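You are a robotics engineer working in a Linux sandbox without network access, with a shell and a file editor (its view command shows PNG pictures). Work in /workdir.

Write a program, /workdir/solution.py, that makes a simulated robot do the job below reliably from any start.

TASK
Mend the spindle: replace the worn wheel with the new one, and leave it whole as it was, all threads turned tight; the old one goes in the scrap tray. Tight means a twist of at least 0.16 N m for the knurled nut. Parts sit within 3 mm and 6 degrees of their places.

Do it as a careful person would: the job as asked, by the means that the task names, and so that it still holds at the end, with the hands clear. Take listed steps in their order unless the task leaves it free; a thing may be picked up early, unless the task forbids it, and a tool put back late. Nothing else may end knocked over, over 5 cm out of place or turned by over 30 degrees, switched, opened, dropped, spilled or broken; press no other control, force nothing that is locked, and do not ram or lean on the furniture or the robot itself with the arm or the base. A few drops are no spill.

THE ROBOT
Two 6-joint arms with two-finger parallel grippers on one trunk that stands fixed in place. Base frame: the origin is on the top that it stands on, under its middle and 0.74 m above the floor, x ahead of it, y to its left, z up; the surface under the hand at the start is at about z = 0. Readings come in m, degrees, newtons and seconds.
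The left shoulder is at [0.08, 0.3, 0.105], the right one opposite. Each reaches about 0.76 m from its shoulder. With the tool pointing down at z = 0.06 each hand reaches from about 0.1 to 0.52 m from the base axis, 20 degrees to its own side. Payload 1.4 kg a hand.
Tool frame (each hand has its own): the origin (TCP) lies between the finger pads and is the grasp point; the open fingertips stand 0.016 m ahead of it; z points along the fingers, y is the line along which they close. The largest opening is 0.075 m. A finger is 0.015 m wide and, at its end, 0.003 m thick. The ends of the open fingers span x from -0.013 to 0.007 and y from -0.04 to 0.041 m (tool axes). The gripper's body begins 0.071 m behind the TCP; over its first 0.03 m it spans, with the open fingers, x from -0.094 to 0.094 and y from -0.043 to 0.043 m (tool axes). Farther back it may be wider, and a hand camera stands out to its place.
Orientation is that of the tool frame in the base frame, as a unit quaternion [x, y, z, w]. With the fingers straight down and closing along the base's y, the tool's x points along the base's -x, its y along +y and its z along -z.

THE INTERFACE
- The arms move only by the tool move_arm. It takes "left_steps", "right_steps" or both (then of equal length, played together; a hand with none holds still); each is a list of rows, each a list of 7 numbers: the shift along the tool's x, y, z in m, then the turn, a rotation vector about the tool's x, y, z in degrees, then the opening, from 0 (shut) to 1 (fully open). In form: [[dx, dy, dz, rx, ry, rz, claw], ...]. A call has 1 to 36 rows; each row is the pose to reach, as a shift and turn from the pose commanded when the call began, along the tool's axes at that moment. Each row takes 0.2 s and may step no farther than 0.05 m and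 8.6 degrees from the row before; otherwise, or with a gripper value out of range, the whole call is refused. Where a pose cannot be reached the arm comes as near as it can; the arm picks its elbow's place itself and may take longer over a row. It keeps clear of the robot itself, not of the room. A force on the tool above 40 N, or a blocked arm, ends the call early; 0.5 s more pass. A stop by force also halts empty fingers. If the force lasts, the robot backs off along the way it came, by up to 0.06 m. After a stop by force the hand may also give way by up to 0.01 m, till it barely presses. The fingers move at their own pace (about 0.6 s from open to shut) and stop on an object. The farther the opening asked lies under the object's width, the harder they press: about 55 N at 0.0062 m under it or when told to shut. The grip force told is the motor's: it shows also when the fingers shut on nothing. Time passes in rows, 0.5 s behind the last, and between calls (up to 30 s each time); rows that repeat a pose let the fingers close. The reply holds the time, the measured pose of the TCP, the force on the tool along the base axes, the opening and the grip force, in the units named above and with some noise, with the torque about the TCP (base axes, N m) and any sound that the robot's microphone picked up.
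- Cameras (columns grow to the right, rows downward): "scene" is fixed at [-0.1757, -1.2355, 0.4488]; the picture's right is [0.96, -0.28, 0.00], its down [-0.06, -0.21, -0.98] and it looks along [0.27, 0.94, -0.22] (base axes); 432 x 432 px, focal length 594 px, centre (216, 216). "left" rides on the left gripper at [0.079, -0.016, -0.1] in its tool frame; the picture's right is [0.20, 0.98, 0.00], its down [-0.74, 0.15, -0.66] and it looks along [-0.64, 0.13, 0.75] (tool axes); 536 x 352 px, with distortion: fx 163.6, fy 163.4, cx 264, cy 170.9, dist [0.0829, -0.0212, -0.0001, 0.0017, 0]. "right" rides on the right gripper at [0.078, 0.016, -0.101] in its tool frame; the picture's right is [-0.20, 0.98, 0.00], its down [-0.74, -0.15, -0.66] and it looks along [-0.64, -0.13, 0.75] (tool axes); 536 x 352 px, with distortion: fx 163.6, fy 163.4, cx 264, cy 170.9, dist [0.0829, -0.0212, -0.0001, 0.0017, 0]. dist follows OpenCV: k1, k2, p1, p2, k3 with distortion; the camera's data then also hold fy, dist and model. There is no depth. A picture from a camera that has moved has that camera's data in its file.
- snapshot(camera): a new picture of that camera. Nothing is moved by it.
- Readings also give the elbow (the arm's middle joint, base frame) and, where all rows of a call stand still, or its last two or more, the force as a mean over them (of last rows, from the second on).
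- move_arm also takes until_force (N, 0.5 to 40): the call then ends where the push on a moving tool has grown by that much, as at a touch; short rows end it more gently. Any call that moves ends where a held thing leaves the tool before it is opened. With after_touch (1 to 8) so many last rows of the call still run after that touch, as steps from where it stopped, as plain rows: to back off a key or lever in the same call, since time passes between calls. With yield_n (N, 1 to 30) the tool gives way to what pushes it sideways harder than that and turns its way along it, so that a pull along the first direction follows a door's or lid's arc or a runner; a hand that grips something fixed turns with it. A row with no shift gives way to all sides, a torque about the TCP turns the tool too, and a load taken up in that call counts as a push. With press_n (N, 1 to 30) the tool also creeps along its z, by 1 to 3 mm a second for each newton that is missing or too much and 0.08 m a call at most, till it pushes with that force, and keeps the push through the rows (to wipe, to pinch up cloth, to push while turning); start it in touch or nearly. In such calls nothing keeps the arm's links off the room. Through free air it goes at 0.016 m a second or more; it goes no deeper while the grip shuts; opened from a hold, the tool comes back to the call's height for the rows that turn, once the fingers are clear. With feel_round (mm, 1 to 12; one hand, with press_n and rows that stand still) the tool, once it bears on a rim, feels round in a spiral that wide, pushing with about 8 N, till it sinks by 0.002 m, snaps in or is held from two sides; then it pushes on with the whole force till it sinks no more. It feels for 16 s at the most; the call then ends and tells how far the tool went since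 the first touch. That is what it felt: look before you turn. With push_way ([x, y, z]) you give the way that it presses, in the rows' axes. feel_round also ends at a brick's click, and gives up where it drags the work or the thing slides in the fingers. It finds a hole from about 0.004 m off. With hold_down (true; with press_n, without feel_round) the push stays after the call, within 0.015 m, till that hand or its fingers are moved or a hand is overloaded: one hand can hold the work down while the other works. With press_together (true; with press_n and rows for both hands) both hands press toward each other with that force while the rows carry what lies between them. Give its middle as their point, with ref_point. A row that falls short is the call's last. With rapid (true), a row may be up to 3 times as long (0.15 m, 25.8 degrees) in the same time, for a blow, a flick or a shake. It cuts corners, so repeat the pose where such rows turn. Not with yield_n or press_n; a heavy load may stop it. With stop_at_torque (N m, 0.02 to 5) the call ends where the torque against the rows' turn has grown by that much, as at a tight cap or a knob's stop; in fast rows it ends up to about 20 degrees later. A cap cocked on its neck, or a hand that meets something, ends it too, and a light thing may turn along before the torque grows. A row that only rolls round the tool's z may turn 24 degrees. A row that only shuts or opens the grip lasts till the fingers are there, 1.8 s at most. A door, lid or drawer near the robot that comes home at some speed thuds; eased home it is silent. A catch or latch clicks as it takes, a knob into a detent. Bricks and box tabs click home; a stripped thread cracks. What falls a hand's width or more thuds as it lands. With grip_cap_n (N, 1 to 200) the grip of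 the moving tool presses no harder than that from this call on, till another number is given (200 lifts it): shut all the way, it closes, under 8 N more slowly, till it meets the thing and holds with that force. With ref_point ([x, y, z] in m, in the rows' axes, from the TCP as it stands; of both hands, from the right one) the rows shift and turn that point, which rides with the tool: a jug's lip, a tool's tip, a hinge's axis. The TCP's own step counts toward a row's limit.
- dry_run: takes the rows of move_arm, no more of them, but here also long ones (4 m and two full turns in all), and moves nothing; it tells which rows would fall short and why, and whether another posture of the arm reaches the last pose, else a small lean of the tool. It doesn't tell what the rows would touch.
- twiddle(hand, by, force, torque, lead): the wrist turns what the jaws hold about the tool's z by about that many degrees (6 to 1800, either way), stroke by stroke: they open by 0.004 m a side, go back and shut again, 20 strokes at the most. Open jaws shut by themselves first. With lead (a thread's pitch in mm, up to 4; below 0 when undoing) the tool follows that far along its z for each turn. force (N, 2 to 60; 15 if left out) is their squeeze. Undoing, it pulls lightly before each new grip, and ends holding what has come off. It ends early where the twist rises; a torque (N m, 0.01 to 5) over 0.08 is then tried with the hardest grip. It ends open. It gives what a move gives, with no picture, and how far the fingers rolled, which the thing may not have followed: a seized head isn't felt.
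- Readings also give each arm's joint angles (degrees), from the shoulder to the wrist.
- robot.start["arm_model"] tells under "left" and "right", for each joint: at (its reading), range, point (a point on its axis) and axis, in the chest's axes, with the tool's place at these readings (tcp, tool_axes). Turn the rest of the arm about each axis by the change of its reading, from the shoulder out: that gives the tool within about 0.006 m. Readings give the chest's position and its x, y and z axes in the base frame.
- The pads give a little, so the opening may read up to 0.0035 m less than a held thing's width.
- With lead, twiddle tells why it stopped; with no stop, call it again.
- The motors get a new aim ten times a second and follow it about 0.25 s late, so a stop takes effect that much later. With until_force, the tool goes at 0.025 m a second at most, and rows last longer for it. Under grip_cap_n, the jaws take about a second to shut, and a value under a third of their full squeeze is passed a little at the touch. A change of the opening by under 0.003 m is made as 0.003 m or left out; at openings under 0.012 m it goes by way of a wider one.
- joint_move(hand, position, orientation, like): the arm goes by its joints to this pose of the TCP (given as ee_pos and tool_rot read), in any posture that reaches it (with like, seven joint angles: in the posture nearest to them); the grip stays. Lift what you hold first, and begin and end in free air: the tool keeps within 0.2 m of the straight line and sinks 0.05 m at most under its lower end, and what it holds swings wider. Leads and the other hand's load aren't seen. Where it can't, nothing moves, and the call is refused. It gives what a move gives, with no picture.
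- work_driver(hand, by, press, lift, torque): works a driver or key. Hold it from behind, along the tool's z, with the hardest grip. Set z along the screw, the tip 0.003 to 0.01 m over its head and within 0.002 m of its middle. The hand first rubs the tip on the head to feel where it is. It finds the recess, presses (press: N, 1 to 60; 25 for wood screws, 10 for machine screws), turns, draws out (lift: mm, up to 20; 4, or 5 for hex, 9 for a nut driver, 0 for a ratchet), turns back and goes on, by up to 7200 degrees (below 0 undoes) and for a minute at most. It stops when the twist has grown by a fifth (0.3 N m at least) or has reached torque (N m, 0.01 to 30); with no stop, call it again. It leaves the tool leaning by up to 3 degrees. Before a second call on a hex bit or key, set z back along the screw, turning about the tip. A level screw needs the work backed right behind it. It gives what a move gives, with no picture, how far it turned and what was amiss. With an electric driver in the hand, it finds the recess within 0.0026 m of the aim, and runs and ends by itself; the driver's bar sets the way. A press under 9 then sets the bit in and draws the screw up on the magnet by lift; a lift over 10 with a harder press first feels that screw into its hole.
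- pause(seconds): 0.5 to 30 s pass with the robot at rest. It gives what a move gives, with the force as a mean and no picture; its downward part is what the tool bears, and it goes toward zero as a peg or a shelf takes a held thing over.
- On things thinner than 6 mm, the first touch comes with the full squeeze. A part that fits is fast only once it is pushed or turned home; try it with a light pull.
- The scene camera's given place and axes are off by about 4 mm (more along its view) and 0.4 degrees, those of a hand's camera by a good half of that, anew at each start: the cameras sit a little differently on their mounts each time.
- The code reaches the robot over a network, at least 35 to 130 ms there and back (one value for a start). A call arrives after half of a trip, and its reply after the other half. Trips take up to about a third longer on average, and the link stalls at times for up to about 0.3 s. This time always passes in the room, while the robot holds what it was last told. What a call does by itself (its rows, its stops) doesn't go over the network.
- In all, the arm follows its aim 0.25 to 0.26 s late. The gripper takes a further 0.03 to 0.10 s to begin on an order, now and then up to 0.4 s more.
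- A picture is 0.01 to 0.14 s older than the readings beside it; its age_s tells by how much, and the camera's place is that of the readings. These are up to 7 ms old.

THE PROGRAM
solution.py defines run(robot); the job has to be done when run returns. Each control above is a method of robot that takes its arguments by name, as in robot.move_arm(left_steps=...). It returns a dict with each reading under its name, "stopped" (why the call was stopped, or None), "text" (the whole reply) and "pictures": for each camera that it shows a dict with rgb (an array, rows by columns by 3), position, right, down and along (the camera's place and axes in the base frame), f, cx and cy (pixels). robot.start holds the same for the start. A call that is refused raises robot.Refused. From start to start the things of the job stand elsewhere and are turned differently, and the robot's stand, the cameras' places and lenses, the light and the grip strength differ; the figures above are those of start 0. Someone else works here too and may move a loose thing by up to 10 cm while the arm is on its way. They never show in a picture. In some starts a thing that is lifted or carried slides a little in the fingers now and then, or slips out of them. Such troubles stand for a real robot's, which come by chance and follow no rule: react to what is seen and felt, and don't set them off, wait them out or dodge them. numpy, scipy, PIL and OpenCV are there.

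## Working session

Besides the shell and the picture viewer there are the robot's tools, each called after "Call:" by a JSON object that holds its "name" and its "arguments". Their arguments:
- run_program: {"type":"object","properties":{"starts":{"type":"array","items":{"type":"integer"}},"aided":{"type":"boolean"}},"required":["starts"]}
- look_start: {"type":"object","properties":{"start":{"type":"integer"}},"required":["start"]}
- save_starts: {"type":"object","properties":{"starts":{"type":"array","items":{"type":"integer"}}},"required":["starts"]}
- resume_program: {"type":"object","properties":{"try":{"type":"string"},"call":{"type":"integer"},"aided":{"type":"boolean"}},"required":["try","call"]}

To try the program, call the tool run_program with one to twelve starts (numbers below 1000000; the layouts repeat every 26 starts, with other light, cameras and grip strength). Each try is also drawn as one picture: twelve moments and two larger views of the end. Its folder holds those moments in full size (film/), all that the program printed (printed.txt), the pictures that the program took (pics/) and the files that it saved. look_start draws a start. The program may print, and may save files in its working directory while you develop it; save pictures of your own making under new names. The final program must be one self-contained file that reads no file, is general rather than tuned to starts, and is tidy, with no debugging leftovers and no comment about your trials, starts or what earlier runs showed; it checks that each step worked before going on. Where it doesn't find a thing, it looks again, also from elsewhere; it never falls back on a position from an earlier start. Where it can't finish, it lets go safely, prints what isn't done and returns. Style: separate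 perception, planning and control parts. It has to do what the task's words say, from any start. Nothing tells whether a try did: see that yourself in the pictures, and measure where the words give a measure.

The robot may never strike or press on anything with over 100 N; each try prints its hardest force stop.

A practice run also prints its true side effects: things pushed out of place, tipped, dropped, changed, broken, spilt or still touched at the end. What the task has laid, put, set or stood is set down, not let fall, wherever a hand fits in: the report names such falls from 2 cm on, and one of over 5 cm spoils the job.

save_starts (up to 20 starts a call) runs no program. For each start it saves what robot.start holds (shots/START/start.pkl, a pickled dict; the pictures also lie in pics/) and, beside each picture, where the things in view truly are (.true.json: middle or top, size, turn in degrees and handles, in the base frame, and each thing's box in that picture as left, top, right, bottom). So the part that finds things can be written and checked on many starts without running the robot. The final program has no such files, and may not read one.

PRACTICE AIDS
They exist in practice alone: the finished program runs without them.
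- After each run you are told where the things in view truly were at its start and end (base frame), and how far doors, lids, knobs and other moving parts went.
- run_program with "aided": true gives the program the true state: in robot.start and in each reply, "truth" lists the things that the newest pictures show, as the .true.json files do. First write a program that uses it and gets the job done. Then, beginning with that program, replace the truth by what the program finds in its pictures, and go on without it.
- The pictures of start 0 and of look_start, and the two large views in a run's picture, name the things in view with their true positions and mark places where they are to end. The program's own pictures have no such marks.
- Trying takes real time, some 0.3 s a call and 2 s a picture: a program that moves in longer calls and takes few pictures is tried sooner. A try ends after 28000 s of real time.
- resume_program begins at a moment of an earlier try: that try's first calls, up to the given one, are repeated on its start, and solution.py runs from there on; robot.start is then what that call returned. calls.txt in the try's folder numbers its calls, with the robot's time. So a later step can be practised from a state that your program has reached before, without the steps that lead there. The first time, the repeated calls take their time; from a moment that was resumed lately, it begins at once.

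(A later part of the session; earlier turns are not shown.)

```bash
cd /workdir && cat src/p4_find.py src/p6_hand.py
```

```text
def mesh(*ranges):
    return np.stack(np.meshgrid(*ranges, indexing="ij"), axis=-1)


CELL = 0.01
TABLE = mesh(np.arange(-0.1, 0.6, CELL), np.arange(-0.75, 0.75, CELL), [0.0])[:, :, 0]

# A thing's pose on the table and in the camera's frame, and how well its outline was met.
Sighting = namedtuple("Sighting", "place seen support count")


class View:
    """A picture with the camera's pose and the screens, (solids, pose to the camera), that hide parts of it."""

    def __init__(self, picture, camera, screens=()):
        self.picture, self.camera, self.screens = picture, camera, list(screens)

    def behind(self, things):
        """This view with further screens, given as (solids, place)."""
        return View(self.picture, self.camera,
                    self.screens + [(solids, inverse(self.camera) @ place) for solids, place in things])

    def pixels(self, points):
        return self.picture.project(apply(inverse(self.camera), points))

    def share(self, colour, points):
        pixels = np.rint(self.pixels(points)).astype(int)
        column, row = np.moveaxis(np.clip(pixels, 0, self.picture.size - 1), -1, 0)
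        return self.picture.share(colour)[row, column] * self.picture.shows(pixels)

    def sees(self, points):
        """Which points are in the picture and behind no screen."""
        local = apply(inverse(self.camera), points).reshape(-1, 3)
        open_to_view = self.picture.shows(self.picture.project(local), 1)
        for solids, seen in self.screens:
            eye, rays = inverse(seen)[:3, 3], unit(local) @ seen[:3, :3]
            for solid in solids:
                open_to_view &= solid.hit(eye, rays) > np.linalg.norm(local, axis=1)
        return open_to_view.reshape(points.shape[:-1])


def hand_view(picture, tool, mount, opening):
    return View(picture, tool @ mount, [(gripper_solids(opening), inverse(mount))])


def patches(view, mark, floor, region):
    """The spots in the region where the view shows the mark's colour in about the mark's size, best first."""
    spots = (TABLE[region][:, None] + mesh([0, CELL / 2], [0, CELL / 2], [floor + mark.height]).reshape(-1, 3))
    spots = spots.reshape(-1, 3)
    ring = mark.radius * radial(np.arange(0, 360, 45))
    inner = view.share(mark.colour, spots[:, None] + 0.7 * ring).mean(1)
    spots, inner = spots[inner > 0.3], inner[inner > 0.3]
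    score = (inner - 0.7 * view.share(mark.colour, spots[:, None] + 1.6 * ring).mean(1)) * view.sees(spots)
    found = []
    while len(found) < 3 and len(spots) and score.max() > 0.25:
        found.append(spots[score.argmax()])
        score[np.linalg.norm(spots - found[-1], axis=1) < 1.8 * mark.radius] = 0
    return found


def sight(view, thing, guess, shift, tilt=1.0):
    """Fit an upright thing whose place is known to about `shift`."""
    pivot, seen = thing.mark.height * EZ, inverse(view.camera) @ guess
    for scale in (1.0, 0.4):
        doubt = [scale * shift] * 3 + [tilt, tilt, scale * 10 if len(thing.mark.yaws) > 1 else 0.01]
        seen, support, count = fit_model(view.picture, thing.solids, seen, doubt, pivot, view.screens)
        if not 0.2 < support < 0.8:
            break
    # The known height tells the distance better than the size does, unless the thing is very near.
    mark = apply(view.camera @ seen, pivot)
    ray = mark - view.camera[:3, 3]
    mark += ray * (guess[2, 3] + pivot[2] - mark[2]) / ray[2] * (0.4 if np.linalg.norm(ray) < 0.22 else 1.0)
    return Sighting(standing(mark, yaw_of(view.camera @ seen), mark[2] - pivot[2]), seen, support, count)


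def search(view, thing, region, floor=0.0, tilt=1.0):
    """All sightings of an upright thing in a region of the table, best first."""
    found = []
    for spot in patches(view, thing.mark, floor, region):
        shift = 0.003 + 0.12 * thing.mark.radius + 0.006 * tilt * np.linalg.norm(spot - view.camera[:3, 3])
        tries = [sight(view, thing, standing(spot, yaw, floor), shift, tilt) for yaw in thing.mark.yaws]
        found.append(max(tries, key=merit))
        if merit(found[-1]) > 90:
            break
    return sorted((s for s in found if convincing(s, thing)), key=merit, reverse=True)


def convincing(sighting, thing):
    return sighting.support > 0.58 and sighting.count >= (60 if len(thing.mark.yaws) > 1 else 20)


def merit(sighting):
    return sighting.support ** 2 * sighting.count


def around(point, radius):
    return np.linalg.norm(TABLE[..., :2] - point[:2], axis=-1) < radius


def bare_table(view):
    """The cells where the view shows the table top itself."""
    near = np.linalg.norm(TABLE - view.camera[:3, 3], axis=-1) < 2.6 * view.camera[2, 3]
    return near & (view.share("table", TABLE) > 0.5)


def covered_table(view, region):
    """The cells of a region where the view shows something other than the table top."""
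    return region & binary_erosion(view.sees(TABLE), np.ones((3, 3))) & (view.share("table", TABLE) < 0.2)


def is_gone(view, thing, place):
    """Whether the view shows the table where most of the thing's mark should be."""
    ring = apply(place, 0.7 * thing.mark.radius * radial(np.arange(0, 360, 30)) + thing.mark.height * EZ)
    near = np.linalg.norm(ring[0] - view.camera[:3, 3]) < 0.4
    return near and np.mean(view.sees(ring) * view.share("table", ring)) > (0.25 if thing is TRAY else 0.7)


def find_leaflet(views, x, y):
    """The place of a leaflet that stands about there, by the borders of its sheet; or None."""
    foot = np.outer(np.linspace(-0.95, 0.95, 16), LEAFLET_HALF * EY)
    side = np.outer(np.linspace(0.05, 0.95, 8), LEAFLET_TOP) + LEAFLET_HALF * EY
    border = np.vstack([foot, side, side * [1, -1, 1]])
    inward = np.repeat([unit(LEAFLET_TOP), -EY, EY], [16, 8, 8], axis=0)
    best, reach = np.array([x, y, 0.0]), np.array([0.18, 0.24, 28.0])
    for gap, counts in ((0.014, (29, 21, 17)), (0.008, (11, 11, 11)), (0.004, (11, 11, 11))):
        tries = best + reach * mesh(*(np.linspace(-1, 1, count) for count in counts)).reshape(-1, 3)
        inner, outer = (np.einsum("nij,kj->nki", turn(np.outer(tries[:, 2], EZ)), border + sign * gap * inward)
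                        + tries[:, None] * [1, 1, 0] for sign in (1, -1))
        met = np.max([view.share("paper", inner) * view.share("table", outer) for view in views], axis=0)
        best, reach = tries[met.sum(1).argmax()], np.array([1.5, 3, 400]) * gap
    return standing(best, best[2]) if met.sum(1).max() > 11 else None


def find_leaflets(views, spindle):
    """The leaflet behind the spindle and those of the work places beside it."""
    x, y = spindle[0, 3] + 0.2, spindle[1, 3]
    middle = find_leaflet(views, x, y)
    y = y if middle is None else middle[1, 3]
    beside = [find_leaflet(views, x, y + side * 3.1 * LEAFLET_HALF) for side in (-1, 1)]
    return [place for place in [middle] + beside if place is not None]


def find_mount(pictures, given):
    """A hand camera's pose on the tool, by the outline of the open fingers."""
    starts, ends, sides = (np.repeat(np.array(column, float), 16, axis=0) for column in zip(*FINGER_EDGES))
    points = (starts + np.tile(np.linspace(0, 1, 16), len(FINGER_EDGES))[:, None] * (ends - starts)) / 1000
    edges = Outline(points, unit(ends - starts), np.outer(sides, EY), np.full(len(sides), "dark"), np.ones(len(sides)))
    fits = [fit_outline(picture, lambda seen: edges, inverse(given), [0.003] * 3 + [0.25] * 3, given[:3, 3])
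            for picture in pictures]
    changes = [inverse(fit.seen @ given) for fit in fits if fit.support > 0.4] or [pose()]
    return given @ pose(np.median(changes, axis=0)[:3, 3], turn(np.median(list(map(turn_of, changes)), axis=0)))


def find_bearings(shots, arm, mount):
    """For the shots (picture, joint readings) that show the whole spindle: the readings and the tool's pose to it."""
    views = [hand_view(picture, arm.tool(readings), mount, FULL_OPENING) for picture, readings in shots]
    views_by_promise = sorted(views, key=lambda view: -view.picture.share(SPINDLE.mark.colour).sum())
    first = next((found[0] for view in views_by_promise
                  if (found := search(view, SPINDLE, around(np.zeros(2), 0.6), tilt=3)) and found[0].support > 0.66), None)
    sightings = [sight(view, SPINDLE, first.place, 0.01, tilt=3) for view in views if first]
    return [(readings, inverse(mount @ sighting.seen))
            for (_, readings), sighting in zip(shots, sightings) if sighting.support > 0.66 and sighting.count > 80]


def find_spindle_again(view, spindle, stack, tool):
    """The spindle's pose in the camera's frame, or None."""
    for shift, angle in ((0.003, 1.2), (0.009, 3.0)):
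        fit = fit_model(view.picture, spindle_solids(stack), inverse(view.camera) @ spindle, [shift] * 3 + [angle] * 3,
                        apply(inverse(spindle), tool[:3, 3]), view.screens)
        note("    spindle", round(fit.support, 2), fit.count)  #dbg
        if fit.support > 0.5 and fit.count > 45:
            return fit.seen
    return None


def find_in_hand(view, part, mount, held):
    """The pose in the tool's frame of a part that may have slid or swung in the fingers, or None."""
    def fit_from(start, shift, angle):
        doubt = [shift] * 3 + [angle] * 3 if part is GUARD else [shift, shift / 3, shift, angle / 3, angle, 0.01]
        return fit_model(view.picture, part.solids, start, doubt, pivot, view.screens)

    guess, pivot, axis = inverse(mount) @ held, apply(inverse(held), PAD), held[1, :3]
    best = kept = fit_from(guess, 0.001, 1.0)
    distance, angle = apart(guess, kept.seen)
    if kept.support < 0.66 or distance > 0.002 or angle > 2:
        starts = [guess @ motion(0, swing * axis, pivot) for swing in (0, -12, 12, -24, 24)]
        slid = max((fit_from(fit_from(start, 0.005, 5.0).seen, 0.002, 3.0) for start in starts), key=merit)
        best = slid if merit(slid) > 1.1 * merit(kept) else kept
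    note("    in hand", [(round(f.support, 2), f.count) for f in (kept, best)[:1 + (best is not kept)]])  #dbg
    return mount @ best.seen if best.support > 0.5 else None


def find_on_spindle(view, part, spindle, heights):
    """The pose in the spindle's frame of a part that sits on it at about one of the heights, or None."""
    view = view.behind([(HOUSING[3:5], spindle)])
    fits = [fit_model(view.picture, part.solids, inverse(view.camera) @ raised(spindle, height),
                      [0.0003, 0.0003, 0.003, 1.0, 1.0, 2.0], screens=view.screens) for height in heights]
    best = max(fits, key=merit)
    place = inverse(spindle) @ view.camera @ best.seen
    note("    on spindle", part.name, round(best.support, 2), best.count, fmt(place), tru(part.name))  #dbg
    return place if best.support > 0.4 and np.linalg.norm(place[:2, 3]) < 0.003 else None


# ======================================================================================
# Control
# ======================================================================================

# The push at which a move that may meet something is ended, in N.
GENTLE = 20


class Trouble(Exception):
    """A step did not work out."""


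class Hand:
    """One arm with its gripper and camera.

    The arm's base and joints are not quite where the robot tells. `told` is the arm in the robot's terms, as are
    `read` and `aim`; `arm`, `now` and all targets are true, as far as the camera has shown.
    """

    def __init__(self, robot, side, bench):
        self.robot, self.side, self.bench = robot, side, bench
        self.told = Arm(robot.start["arm_model"][side], robot.start["chest position"])
        self.arm = copy(self.told)
        self.reply = robot.start
        self.aim = self.read
        self.offset = self.usual_offset = np.zeros(6)
        self.bearings, self.barred = [], []
        self.opening = FULL_OPENING
        self.mount = inverse(self.read) @ Picture(robot.start["pictures"][side]).given
        self.part = self.held = self.other = None

    @property
    def read(self):
        return pose(self.reply[self.side + "_ee_pos"],
                    Rotation.from_quat(self.reply[self.side + "_tool_rot"]).as_matrix())

    @property
    def width(self):
        return self.reply[self.side + "_width"]

    @property
    def twist(self):
        """The torque on the tool about the upright, in N m."""
        return self.reply[self.side + "_wrist_torque"][2]

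    @property
    def joints(self):
        return self.told.joints(self.read) + self.offset

    @property
    def now(self):
        return self.arm.tool(self.joints)

    @property
    def load(self):
        """The pose of the held part."""
        return self.now @ self.held

    @property
    def outward(self):
        return np.sign(self.arm.base[1])

    @property
    def at_rest(self):
        return self.arm.posture(45 * self.outward, 0.2, 0.23, 20)

    def solve(self, tool):
        joints = self.arm.joints(tool)
        if joints is None:
            raise Trouble(f"a pose is out of the {self.side} arm's reach")
        return joints

    def look(self):
        picture = Picture(self.robot.snapshot(camera=self.side)["pictures"][self.side])
        return hand_view(picture, self.now, self.mount, self.width)

    def recalibrate(self):
        """Place the arm's base and joints so that they agree with all its bearings on the spindle."""
        frame, offsets = calibrate(self.told, self.bearings)
        change = self.bench.spindle @ inverse(frame)
        self.arm.base = apply(change, self.told.base)
        self.offset = self.usual_offset = np.array([yaw_of(change), *offsets])

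    def anchor(self, seen):
        """Take over where the camera sees the spindle now; this holds until the arm travels."""
        readings, tool = self.told.joints(self.read), inverse(self.mount @ seen)
        self.bearings.append((readings, tool))
        self.recalibrate()
        self.offset = self.solve(self.bench.spindle @ tool) - readings

    def slack(self, joints):
        return -99.0 if joints is None else self.arm.slack(joints - self.offset)

    def tool_balls(self, opening=None, loaded=False):
        balls = gripper_balls(opening or max(self.opening, self.width), self.mount[:3, 3])
        if not loaded or self.part is None:
            return balls
        load = part_balls(self.part)
        return np.vstack([balls, np.column_stack([apply(self.held, load[:, :3]), load[:, 3]])])

    def clearance(self, joints, on_tool, skip=(), floor=0.0):
        """For rows of joint angles: the smallest gap between this arm and anything else, the other arm resting."""
        tool, links = self.arm.balls(joints, on_tool)
        other = np.concatenate(self.other.arm.balls(self.other.at_rest, self.other.tool_balls()), axis=1)[0]
        balls = np.concatenate([tool, links[:, :9]], axis=1)
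        points = balls[..., :3]
        gaps = np.min([self.bench.distance(points, skip), from_balls(points, other) - 0.02, points[..., 2] - floor], 0)
        # The arm's own shape is well known, so a gap to it counts fourfold.
        own = 4 * (from_balls(tool[..., :3], links[:, 5:]) - tool[..., 3] - 0.012)
        return np.minimum((gaps - balls[..., 3]).min(1), own.min(1))

    def send(self, aims, **options):
        """Move through poses in the robot's terms. False if it stopped short."""
        for first in range(0, len(aims), 36):
            ways = [inverse(self.aim) @ aim for aim in aims[first:first + 36]]
            rows = [[*way[:3, 3].tolist(), *turn_of(way).tolist(), float(self.opening / FULL_OPENING)] for way in ways]
            self.reply = self.robot.move_arm(**{self.side + "_steps": rows}, **options)
            self.aim = aims[first:first + 36][-1]
            distance, angle = apart(self.aim, self.read)
            if self.reply["stopped"] or "out of reach" in self.reply["text"] or distance > 0.03 or angle > 8:
                note("STOP", self.side, self.reply["stopped"], round(distance, 4), round(angle, 1))  #dbg
                self.aim = self.read
                return False
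        return True

    def follow(self, path, rest=0, **options):
        """Move through true joint angles, then stand for `rest` rows. False if it stopped short."""
        path = np.clip(np.array(path) - self.offset, self.arm.low + 0.7, self.arm.high - 0.7)
        aims = [self.aim]
        for aim in self.told.chain(path)[0]:
            aims += between(aims[-1], aim, 0.048, 8.4)
        arrived = self.send(aims[1:] + aims[-1:] * rest, **options)
        if self.part is not None and self.width < self.part.width / 3:
            name, self.part = self.part.name, None
            raise Trouble(f"the {name} slipped out of the fingers")
        return arrived

    def move(self, target, speed=0.06, rest=1, **options):
        """Move straight to a pose."""
        return self.follow([self.solve(step) for step in between(self.now, target, speed * 0.2, 6)], rest, **options)

    def creep(self, target):
        """Make a short move, aiming beyond the pose by as much as the joints' friction holds back."""
        point = PAD if self.part is None else self.held[:3, 3]
        lag = apply(self.aim, point) - apply(self.read, point)
        self.move(pose(0.75 * np.clip(lag, -0.003, 0.003)) @ target, 0.02)

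    def settle(self, target):
        for _ in range(3):
            if apart(target, self.now)[0] > 0.0008:
                self.creep(target)

    def travel(self, target):
        """Go to a pose or to joint angles by a way that keeps clear of everything."""
        self.offset = self.usual_offset
        goal = self.solve(target) if np.ndim(target) == 2 else target
        for _ in range(3):
            if np.abs(goal - self.joints).max() < 1.5:
                return
            route = plan_route(self, goal)
            if route is None:
                raise Trouble(f"the {self.side} arm finds no free way")
            if self.follow(self.paced(np.concatenate([joint_steps(a, b, 0.5) for a, b in zip(route, route[1:])])), 1):
                return
        raise Trouble(f"the {self.side} arm was stopped on its way")

    def paced(self, path):
        """Thin a dense path out to one entry a row, easing in and out."""
        tools = self.arm.chain(path)[0]
        turns = Rotation.from_matrix(tools[:, :3, :3])
        steps = np.maximum(np.linalg.norm(np.diff(tools[:, :3, 3], axis=0), axis=1) / 0.03,
                           np.degrees((turns[:-1].inv() * turns[1:]).magnitude()) / 7)
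        rows = np.concatenate([[0], np.cumsum(steps)])
        speeds = np.array([0.3, 0.7] + [1] * max(0, int(np.ceil(rows[-1])) - 2) + [0.7, 0.3])
        return path[np.minimum(np.searchsorted(rows, np.cumsum(speeds) / speeds.sum() * rows[-1]), len(path) - 1)]

    def rest(self):
        self.travel(self.at_rest)

    def set_opening(self, opening, **options):
        self.opening = opening
        self.send([self.aim], **options)

    def grip(self, part, force=200):
        """Shut the fingers on a part; open them again if they are not on it."""
        self.set_opening(0.0, grip_cap_n=force)
        if not -0.004 < self.width - part.width < 0.002:
            note("grip width", self.width)  #dbg
            self.set_opening(max(part.gap, min(self.width + 0.006, FULL_OPENING)))
            raise Trouble(f"the fingers missed the {part.name}")

    def touch_down(self, target):
        """Lower the held part, from just over the tool's pose `target`, until it stands."""
        self.move(raised(target, 0.008))
        for height in np.arange(0.004, -0.02, -0.003):
            if not self.follow([self.solve(raised(target, height))]):
                break
            if self.read[2, 3] - self.aim[2, 3] > 0.0045:
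                note("  down", round(height, 3), fmt(self.load), self.reply[self.side + "_wrist_force"])  #dbg
                self.follow([self.solve(raised(target, height + 0.003))])
                return
        raise Trouble(f"the {self.part.name} did not come to stand")

    def let_go(self):
        part, self.part = self.part, None
        self.set_opening(part.gap)
```

```bash
cd /workdir && cat src/p5_plan.py src/p7_lookout.py
```

```text
# ======================================================================================
# Planning
# ======================================================================================

TOOL_DOWN = np.diag([-1.0, 1.0, -1.0])
WORK_RADIUS = 0.48
# The height of a part's foot when it is clear of the shaft, and how far over a part or the tray the hand waits.
CLEAR = SHAFT_TOP + 0.014
HOVER = 0.04
TRAY_HOVER = 0.055
# Postures that a way may pass: the reach from the arm's base, the height and the tilt of the tool.
STOPOVERS = ((0.2, 0.13, 10), (0.16, 0.2, 14), (0.2, 0.21, 20), (0.3, 0.08, 18), (0.3, 0.16, 20), (0.28, 0.23, 25),
             (0.17, 0.27, 31), (0.22, 0.29, 35), (0.33, 0.31, 42))


def tool_axes(yaw, tilt):
    """The fingers point down and lean by `tilt` toward the heading `yaw`; the camera is behind them."""
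    return turn(yaw * EZ) @ turn(-tilt * EY) @ TOOL_DOWN


def grasp_on(part, yaw, tilt):
    """The tool's pose in a part's frame."""
    axes = tool_axes(yaw, tilt)
    return pose(part.pad * EZ - axes @ PAD, axes)


class Arm:
    """Kinematics of one arm. Its joints: heading, shoulder, elbow, wrist pitch, wrist yaw, roll."""

    SHOULDER_OUT, UPPER, FORE, WRIST = 0.02, 0.264, np.array([0.245, 0.0, 0.06]), 0.074
    TOOL = pose((0.166, 0, -0.044), turn(90 * EY))

    def __init__(self, model, chest):
        self.base = np.add(chest, [*model["point"][0][:2], model["point"][1][2]])
        ranges = np.delete(np.array(model["range"], float), 2, axis=0)
        ranges[0] = np.abs(ranges[0]).min() * np.array([-1, 1])
        ranges[4] -= 90
        self.low, self.high = ranges.T

    def heading_to(self, point):
        return heading(point - self.base)

    def distance_to(self, point):
        return np.linalg.norm((point - self.base)[..., :2], axis=-1)

    def joints(self, tool):
        """The joint angles for a tool pose, or None if the arm is too short."""
        wrist = tool @ inverse(self.TOOL)
        azimuth = self.heading_to(wrist[:3, 3])
        pitch, yaw, roll = Rotation.from_matrix(turn(-azimuth * EZ) @ wrist[:3, :3]).as_euler("YZX", degrees=True)
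        out = self.distance_to(wrist[:3, 3]) - self.SHOULDER_OUT - self.WRIST * np.cos(np.radians(pitch))
        up = wrist[2, 3] - self.base[2] + self.WRIST * np.sin(np.radians(pitch))
        span, fore = np.hypot(out, up), np.linalg.norm(self.FORE)
        if not 0.05 < span < self.UPPER + fore:
            return None
        at_shoulder = np.arccos((self.UPPER ** 2 + span ** 2 - fore ** 2) / (2 * self.UPPER * span))
        at_elbow = np.arccos((self.UPPER ** 2 + fore ** 2 - span ** 2) / (2 * self.UPPER * fore))
        shoulder = np.degrees(np.arctan2(out, up) - at_shoulder)
        elbow = np.degrees(np.pi - at_elbow + np.arctan2(self.FORE[2], self.FORE[0]))
        return np.array([azimuth, shoulder, elbow, pitch + 90 - shoulder - elbow, yaw, roll])

    def slack(self, joints):
        """How far the nearest joint is from its limit, or the elbow from being stretched."""
        return min(np.min(joints - self.low), np.min(self.high - joints), (joints[2] - 22) / 4)

    def chain(self, joints):
        """For rows of joint angles: the tool poses, and balls that cover the links from the wrist back."""
        def about(axis, angles):
            return turn(np.outer(angles, axis))

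        q = np.atleast_2d(joints).T
        upper = about(EZ, q[0]) @ about(EY, q[1])
        fore = upper @ about(EY, q[2] - 90)
        link = fore @ about(EY, q[3])
        shoulder = self.base + self.SHOULDER_OUT * radial(q[0])
        elbow = shoulder + self.UPPER * upper[..., 2]
        knuckle = elbow + fore @ self.FORE
        wrist = np.tile(np.eye(4), (len(knuckle), 1, 1))
        wrist[:, :3, 3] = knuckle + self.WRIST * link[..., 0]
        wrist[:, :3, :3] = link @ about(EZ, q[4]) @ about(EX, q[5])
        centres = [wrist[:, :3, 3] + 0.05 * link[..., 2]]
        centres += [knuckle + s * (elbow - knuckle) for s in np.arange(5) / 5]
        centres += [elbow + s * (shoulder - elbow) for s in np.arange(7) / 6]
        balls = np.stack(centres, axis=1)
        return wrist @ self.TOOL, np.concatenate([balls, np.full((*balls.shape[:2], 1), 0.042)], axis=2)

    def tool(self, joints):
        return self.chain(joints)[0][0]

    def posture(self, azimuth, reach, height, tilt):
        return self.joints(pose((self.base + reach * radial(azimuth)) * [1, 1, 0] + height * EZ,
                                tool_axes(azimuth, tilt)))

    def balls(self, joints, on_tool):
        """For rows of joint angles: the balls that ride on the tool, and those of the links."""
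        tools, links = self.chain(joints)
        moved = np.tile(on_tool, (len(tools), 1, 1))
        moved[..., :3] = np.einsum("nij,kj->nki", tools[:, :3, :3], on_tool[:, :3]) + tools[:, None, :3, 3]
        return moved, links


def calibrate(arm, bearings):
    """Where the spindle stands in an arm's own terms, and how far its joints are from their readings.

    A bearing is a pair of joint readings and the tool's pose in the spindle's frame.
    """
    joints, tools = map(np.array, zip(*bearings))

    def misses(x):
        miss = arm.chain(joints + [0, *x[4:]])[0] - standing(x, x[3], x[2]) @ tools
        return np.concatenate([miss[:, :3, 3].ravel() / 0.002, miss[:, :3, :3].ravel() / 0.012,
                               x[4:] / [2, 2, 2, 3, 3], [x[2] / 0.005]])

    first = arm.tool(joints[0]) @ inverse(tools[0])
    x = least_squares(misses, [*first[:2, 3], 0, yaw_of(first), 0, 0, 0, 0, 0], loss="soft_l1", x_scale="jac").x
    return standing(x, x[3], x[2]), x[4:]


def outside(excess):
    """The signed distance from a box-like shape, given how far a point exceeds it along each axis."""
    return np.linalg.norm(np.maximum(excess, 0), axis=-1) + np.minimum(excess.max(-1), 0)


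def from_post(points, foot, radius, top):
    across = np.linalg.norm(points[..., :2] - foot[:2], axis=-1)
    return outside(np.stack([across - radius, points[..., 2] - top], axis=-1))


def from_solid(points, solid):
    if isinstance(solid, Box):
        return outside(np.abs(points - solid.centre) - solid.half)
    return np.maximum(from_post(points, solid.centre, solid.radius, solid.high), -points[..., 2])


def from_balls(points, balls):
    return np.min(np.linalg.norm(points[..., None, :] - balls[..., None, :, :3], axis=-1) - balls[..., None, :, 3], -1)


def from_trunk(points):
    """The trunk is a round foot with a mast that leans back."""
    mast = unit(np.array([-0.3, 0.0, 1.0]))
    off_mast = np.linalg.norm(np.cross(points - 0.06 * EZ, mast), axis=-1) - 0.03
    return np.minimum(from_post(points, np.zeros(2), 0.052, 0.08), off_mast)


class Bench:
    """What is known of the things on the table."""

    def __init__(self):
        self.arms = []
        self.spindle = None
        self.leaflets = []
        self.bare = np.zeros(TABLE.shape[:2], bool)
        self.stack = {part.name: (part, part.seat) for part in STACK}
        self.loose = {}

    def place_of(self, thing):
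        if thing.name in self.stack:
            return raised(self.spindle, self.stack[thing.name][1])
        return self.loose.get(thing.name, (thing, None))[1]

    def forget(self, thing):
        self.stack.pop(thing.name, None)
        self.loose.pop(thing.name, None)

    def things(self, skip=None):
        """(solids, place) of all that may hide the thing `skip`."""
        return ([(spindle_solids(self.stack.values()), self.spindle)] + [(LEAFLET, place) for place in self.leaflets]
                + [(thing.solids, place) for thing, place in self.loose.values() if thing not in (skip, TRAY)])

    def distance(self, points, skip=()):
        """How far points are from the nearest thing, other than the table and the things named in `skip`."""
        gaps = [from_trunk(points)] + [from_post(points, arm.base, 0.042, 0.12) for arm in self.arms]
        planes = LEAFLET[0].planes
        gaps += [np.max(apply(inverse(place), points) @ planes[:, :3].T + planes[:, 3], -1) for place in self.leaflets]
        things = [(thing.solids, place) for thing, place in self.loose.values() if thing.name not in skip]
        if self.spindle is not None:
            stack = [entry for name, entry in self.stack.items() if name not in skip]
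            things.append((spindle_solids(stack), self.spindle))
        for solids, place in things:
            local = apply(inverse(place), points)
            gaps += [from_solid(local, solid) for solid in solids]
        return np.min(gaps, axis=0)


def shortest_route(nodes, is_free):
    """The shortest free chain of the given joint angles from the first to the second, or None."""
    cost = np.linalg.norm((nodes[:, None] - nodes) * [1, 1.5, 1.5, 0.7, 0.7, 0.4], axis=2) + 8
    free = set()
    for _ in range(500):
        length, onward = dijkstra(cost, indices=1, return_predecessors=True)
        if np.isinf(length[0]):
            break
        route = [0]
        while route[-1] != 1:
            route.append(onward[route[-1]])
        for a, b in zip(route, route[1:]):
            if (a, b) not in free and not is_free(joint_steps(nodes[a], nodes[b], 2.5)):
                cost[a, b] = cost[b, a] = np.inf
                break
            free.add((a, b))
        else:
            return nodes[route]
    return None


def plan_route(hand, goal):
    """Joint angles between which the arm goes from where it is to the goal, clear of everything; or None."""
    arm, start, on_tool = hand.arm, hand.joints, hand.tool_balls(loaded=True)
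    ends = hand.clearance([start, goal], on_tool)
    stops = [arm.joints(raised(arm.tool(end), lift)) for end in (start, goal) for lift in (0.03, 0.06, 0.1, 0.15)]
    for middle in np.linspace(start, goal, 6):
        for reach, height, tilt in STOPOVERS:
            stops.append(arm.posture(middle[0], reach, height, tilt))
            stops.append(np.concatenate([stops[-1][:4], middle[4:]]))
    stops = np.unique(np.round([joints for joints in stops if hand.slack(joints) > 1.5]), axis=0)
    for margin in (0.025, 0.015, 0.007):
        def clear(path):
            eased = [gap - 0.002 + 0.04 * margin * np.abs(path - end).max(1) for gap, end in zip(ends, (start, goal))]
            return hand.clearance(path, on_tool) >= np.minimum(margin, np.minimum(*eased))

        route = shortest_route(np.vstack([start, goal, stops[clear(stops)]]), lambda path: clear(path).all())
        if route is not None:
            note("  route", hand.side, len(route), margin, ends.round(3), goal.round())  #dbg
            return route
    return None


def joint_steps(a, b, step):
    return np.linspace(a, b, int(np.abs(b - a).max() / step) + 2)[1:]


def yaws_at(hand, place):
    return hand.arm.heading_to(place[:3, 3]) + np.arange(-120, 121, 10.0)


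def ease(hand, part, grasp, place, yaws, rise, skip=()):
    """For each yaw of a part at a place: how well the hand gets there from `rise` over it; -inf if it doesn't."""
    scores = np.full(len(yaws), -np.inf)
    on_tool = hand.tool_balls(part.gap)
    for k, yaw in enumerate(yaws):
        tool = standing(place[:3, 3], yaw, place[2, 3]) @ grasp
        path = [hand.arm.joints(raised(tool, lift)) for lift in np.linspace(0, rise, 3)]
        slack = min(map(hand.slack, path))
        if slack > 2.5 and all(np.abs(path[0] - joints).max() > 8 for joints in hand.barred):
            gap = hand.clearance(path, on_tool, (part.name, *skip), floor=-0.03).min()
            if gap > -0.003:
                scores[k] = np.interp(gap, [-0.003, 0.005, 0.02], [-1, 0.3, 1]) + min(slack, 8) / 20
                scores[k] -= abs(path[0][5]) / 200
    return scores


def tray_spots(tray):
    return [tray @ pose((x, 0, TRAY_FLOOR)) for x in (0, -0.025, 0.025)]


def plan_grasp(hands, bench, part, goal):
    """The hand and the tool's pose with which a part is best taken in order to bring it to the goal, or None."""
    place, plans = bench.place_of(part), []
    rise = max(CLEAR - place[2, 3], HOVER) if part.name in bench.stack else HOVER
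    in_tray = [TRAY.name] if lies_in_tray(bench, place) else []
    for hand in hands:
        yaws = yaws_at(hand, place)
        for rank, tilt in enumerate(part.tilts):
            grasp = grasp_on(part, 0, tilt)
            scores = ease(hand, part, grasp, place, yaws, rise, in_tray)
            if np.isinf(scores.max()):
                continue
            if goal == "spindle":
                there = ease(hand, part, grasp, raised(bench.spindle, part.seat),
                             yaws + yaw_of(bench.spindle) - yaw_of(place), CLEAR - part.seat)
                scores += there if part is GUARD else there.max()
            elif goal == "tray":
                scores += max(ease(hand, part, grasp, spot, yaws_at(hand, spot), TRAY_HOVER, [TRAY.name]).max()
                              for spot in tray_spots(bench.place_of(TRAY)))
            score = scores.max() - 0.1 * rank - hand.arm.distance_to(bench.spindle[:3, 3])
            plans.append((score, hand, standing(place[:3, 3], yaws[scores.argmax()], place[2, 3]) @ grasp))
    best = max(plans, key=lambda plan: plan[0], default=(-np.inf,))
    return best[1:] if np.isfinite(best[0]) else None


def plan_landing(hand, places, rise, turns_freely=True, skip=()):
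    """The best of the places for the held part, turned to suit the hand; or None."""
    best, best_score = None, -np.inf
    for place in places:
        yaws = yaws_at(hand, place) if turns_freely else [yaw_of(place)]
        scores = ease(hand, hand.part, inverse(hand.held), place, yaws, rise, skip)
        if scores.max() > best_score + 0.15:
            best, best_score = standing(place[:3, 3], yaws[scores.argmax()], place[2, 3]), scores.max()
    return best


def parking_spots(hand, bench, part):
    """Places on the bare table with room round them, within easy reach and near the spindle; best first."""
    room = distance_transform_edt(bench.bare) * CELL - part.radius
    gap = bench.distance(TABLE + 0.01 * EZ) - part.radius
    score = (np.minimum(room, 0.05) + np.minimum(gap, 0.07) - 0.5 * np.maximum(0.25 - hand.arm.distance_to(TABLE), 0)
             - 0.5 * np.maximum(hand.arm.distance_to(TABLE) - 0.38, 0)
             - (0.02 if part is GUARD else 0.08) * np.linalg.norm(TABLE - bench.spindle[:3, 3], axis=-1))
    score[(room < 0.012) | (gap < 0.025) | ~around(bench.spindle[:3, 3], WORK_RADIUS - 0.05)] = -np.inf
    spots = []
    while len(spots) < 8 and np.isfinite(score.max()):
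        spots.append(standing(TABLE.reshape(-1, 3)[score.argmax()]))
        score[around(spots[-1][:3, 3], 0.04)] = -np.inf
    return spots


def stroke_yaws(hand, bench):
    """The tool's yaws, in rising order, through which the hand can turn the nut in one stroke."""
    yaws = hand.arm.heading_to(bench.spindle[:3, 3]) + np.linspace(-60, 60, 17)
    free = np.isfinite(ease(hand, NUT, grasp_on(NUT, 0, NUT.tilts[0]), raised(bench.spindle, NUT.seat), yaws, 0.018))
    runs = np.split(np.flatnonzero(free), np.flatnonzero(np.diff(np.flatnonzero(free)) > 1) + 1)
    return yaws[max(runs, key=len)]


def lies_in_tray(bench, place):
    tray = bench.place_of(TRAY)
    return tray is not None and np.all(np.abs((inverse(tray) @ place)[:2, 3]) < TRAY.solids[0].half[:2])


def floor_at(bench, place):
    """The height of the surface on which a loose part at that place stands."""
    if np.all(np.abs((inverse(bench.spindle) @ place)[:2, 3]) < HOUSING[0].half[:2]):
        return HOUSING_TOP
    return TRAY_FLOOR if lies_in_tray(bench, place) else 0.0


class Lookout:
    """Takes the pictures and keeps the bench up to date with them."""

    # Postures for looking round: the heading toward the other arm, the reach, the height and the tilt.
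    POSTS = ((-45, 0.2, 0.23, 20), (0, 0.2, 0.23, 20), (30, 0.17, 0.205, 14), (75, 0.18, 0.24, 22),
             (55, 0.2, 0.3, 36))
    MORE_POSTS = ((-85, 0.18, 0.24, 22), (-25, 0.17, 0.205, 14), (60, 0.17, 0.205, 14), (110, 0.18, 0.24, 22))

    def __init__(self, robot, hands, bench):
        self.robot, self.hands, self.bench = robot, hands, bench

    def tour(self, hand, posts):
        """Bring the hand to each of the postures that it can get to."""
        hand.other.rest()
        for azimuth, *posture in posts:
            try:
                hand.travel(hand.arm.posture(-azimuth * hand.outward, *posture))
            except Trouble:
                continue
            yield hand

    def survey(self):
        """Find the things of the job, and calibrate the cameras and the arms on the way."""
        bench, shots, frames = self.bench, [], []
        for hand in self.hands:
            hand.move(pose(hand.now[:3, 3] * [1, 1, 0] + [-0.02, 0, 0.22], tool_axes(hand.joints[0], 25)), 0.15)
        for posts in (self.POSTS, self.MORE_POSTS):
            for hand in self.hands:
                own = [(hand.look().picture, hand.told.joints(hand.read)) for _ in self.tour(hand, posts)]
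                shots += [(hand, *shot) for shot in own]
                hand.mount = find_mount([picture for picture, _ in own], hand.mount)
                hand.bearings = find_bearings(own, hand.told, hand.mount)
                if hand.bearings:
                    frames.append(calibrate(hand.told, hand.bearings)[0])
                    note("survey", hand.side, hand.mount[:3, 3], len(hand.bearings), fmt(frames[-1]))  #dbg
            if frames:
                break
        else:
            raise Trouble("the spindle was not found")
        middle = np.mean(frames, axis=0)
        bench.spindle = standing(middle[:3, 3], yaw_of(middle))
        for hand in self.hands:
            if hand.bearings:
                hand.recalibrate()
                note("  arm", hand.arm.base, hand.offset.round(1))  #dbg
        views = [hand_view(picture, hand.arm.tool(readings + hand.offset), hand.mount, FULL_OPENING)
                 for hand, picture, readings in shots]
        bench.leaflets = find_leaflets(views, bench.spindle)
        bench.bare = np.any([bare_table(view) for view in views], axis=0)
        note("spindle", fmt(bench.spindle), tru("guard"), "leaflets", [fmt(l) for l in bench.leaflets], tru("leaflet"))  #dbg
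        views.append(self.scene_view())
        for thing in (TRAY, NEW_WHEEL):
            if not self.find(thing, views):
                self.seek(thing)

    def scene_view(self):
        picture = Picture(self.robot.snapshot(camera="scene")["pictures"]["scene"])
        return View(picture, picture.given)

    def find(self, thing, views, region=None):
        """Enter where the views show a loose thing. False if they don't."""
        bench = self.bench
        region = around(bench.spindle[:3, 3], WORK_RADIUS) if region is None else region
        views = [view.behind(bench.things(thing)) for view in views]
        found = [sighting for view in views for sighting in search(view, thing, region)]
        if found:
            bench.loose[thing.name] = (thing, max(found, key=merit).place)
        note("  find", thing.name, [(fmt(s.place), round(s.support, 2), s.count) for s in sorted(found, key=merit)[::-1][:2]], tru(thing.name))  #dbg
        return bool(found)

    def seek(self, thing):
        """Look round for a thing whose place isn't known."""
        for hand in self.hands:
            for _ in self.tour(hand, sorted(self.POSTS + self.MORE_POSTS)):
                if self.find(thing, [self.look(hand)]):
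                    return
        if not self.find(thing, [self.scene_view()]):
            raise Trouble(f"the {thing.name} was not found")

    def look(self, hand):
        """Take a picture; note how the held part sits, and which loose things have been moved."""
        view = hand.look()
        if hand.part is not None:
            held = find_in_hand(view, hand.part, hand.mount, hand.held)
            if held is not None:
                if apart(held, hand.held)[0] > 0.0025 or apart(held, hand.held)[1] > 3: note("SLID", fmt(hand.held), "->", fmt(held))  #dbg
                hand.held = held
            view = view.behind([(hand.part.solids, hand.load)])
        for thing, place in list(self.bench.loose.values()):
            if is_gone(view.behind(self.bench.things(thing)), thing, place):
                self.find(thing, [view], around(place[:3, 3], 0.16))
        return view

    def look_at_spindle(self, hand, without=None):
        """Take a picture and correct the hand's pose by where the spindle shows."""
        stack = [(part, height) for part, height in self.bench.stack.values() if part is not without]
        for _ in range(2):
            view = self.look(hand)
            hidden = view.behind([(without.solids, self.bench.place_of(without))] if without else [])
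            seen = find_spindle_again(hidden, self.bench.spindle, stack, hand.now)
            if seen is not None:
                was = hand.now  #dbg
                hand.anchor(seen)
                note("  fix", ((hand.now - was)[:3, 3] * 1e3).round(1), turn_of(hand.now @ inverse(was)).round(1), *(("load", fmt(inverse(self.bench.spindle) @ hand.load), "held", fmt(hand.held), tru(hand.part.name)) if hand.part else ()))  #dbg
                return View(view.picture, hand.now @ hand.mount, view.screens)
        raise Trouble("the spindle could not be made out")

    def look_at(self, hand, thing):
        """The place of a loose thing that should be near the hand. It is forgotten if it doesn't show."""
        bench, view = self.bench, self.look(hand)
        place = bench.place_of(thing)
        guess = standing(place[:3, 3], yaw_of(place), floor_at(bench, place) if thing is not TRAY else 0.0)
        sighting = sight(view.behind(bench.things(thing)), thing, guess, 0.006)
        note("  look at", thing.name, fmt(sighting.place), round(sighting.support, 2), sighting.count, tru(thing.name))  #dbg
        if convincing(sighting, thing):
            bench.loose[thing.name] = (thing, sighting.place)
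        elif not self.find(thing, [view], around(place[:3, 3], 0.16)):
            bench.forget(thing)
            raise Trouble(f"the {thing.name} is not where it was")
        return bench.place_of(thing)

    def height_on_spindle(self, hand, part):
        """How high the foot of a part that should be on the spindle is. It is forgotten if it doesn't show."""
        view = self.look_at_spindle(hand, without=part)
        for heights in ([self.bench.stack[part.name][1]], np.arange(part.seat, part.entry + 0.005, 0.005)):
            place = find_on_spindle(view, part, self.bench.spindle, heights)
            if place is not None:
                self.bench.stack[part.name] = (part, max(place[2, 3], part.seat))
                return self.bench.stack[part.name][1]
        self.bench.forget(part)
        raise Trouble(f"the {part.name} is not on the spindle")
```

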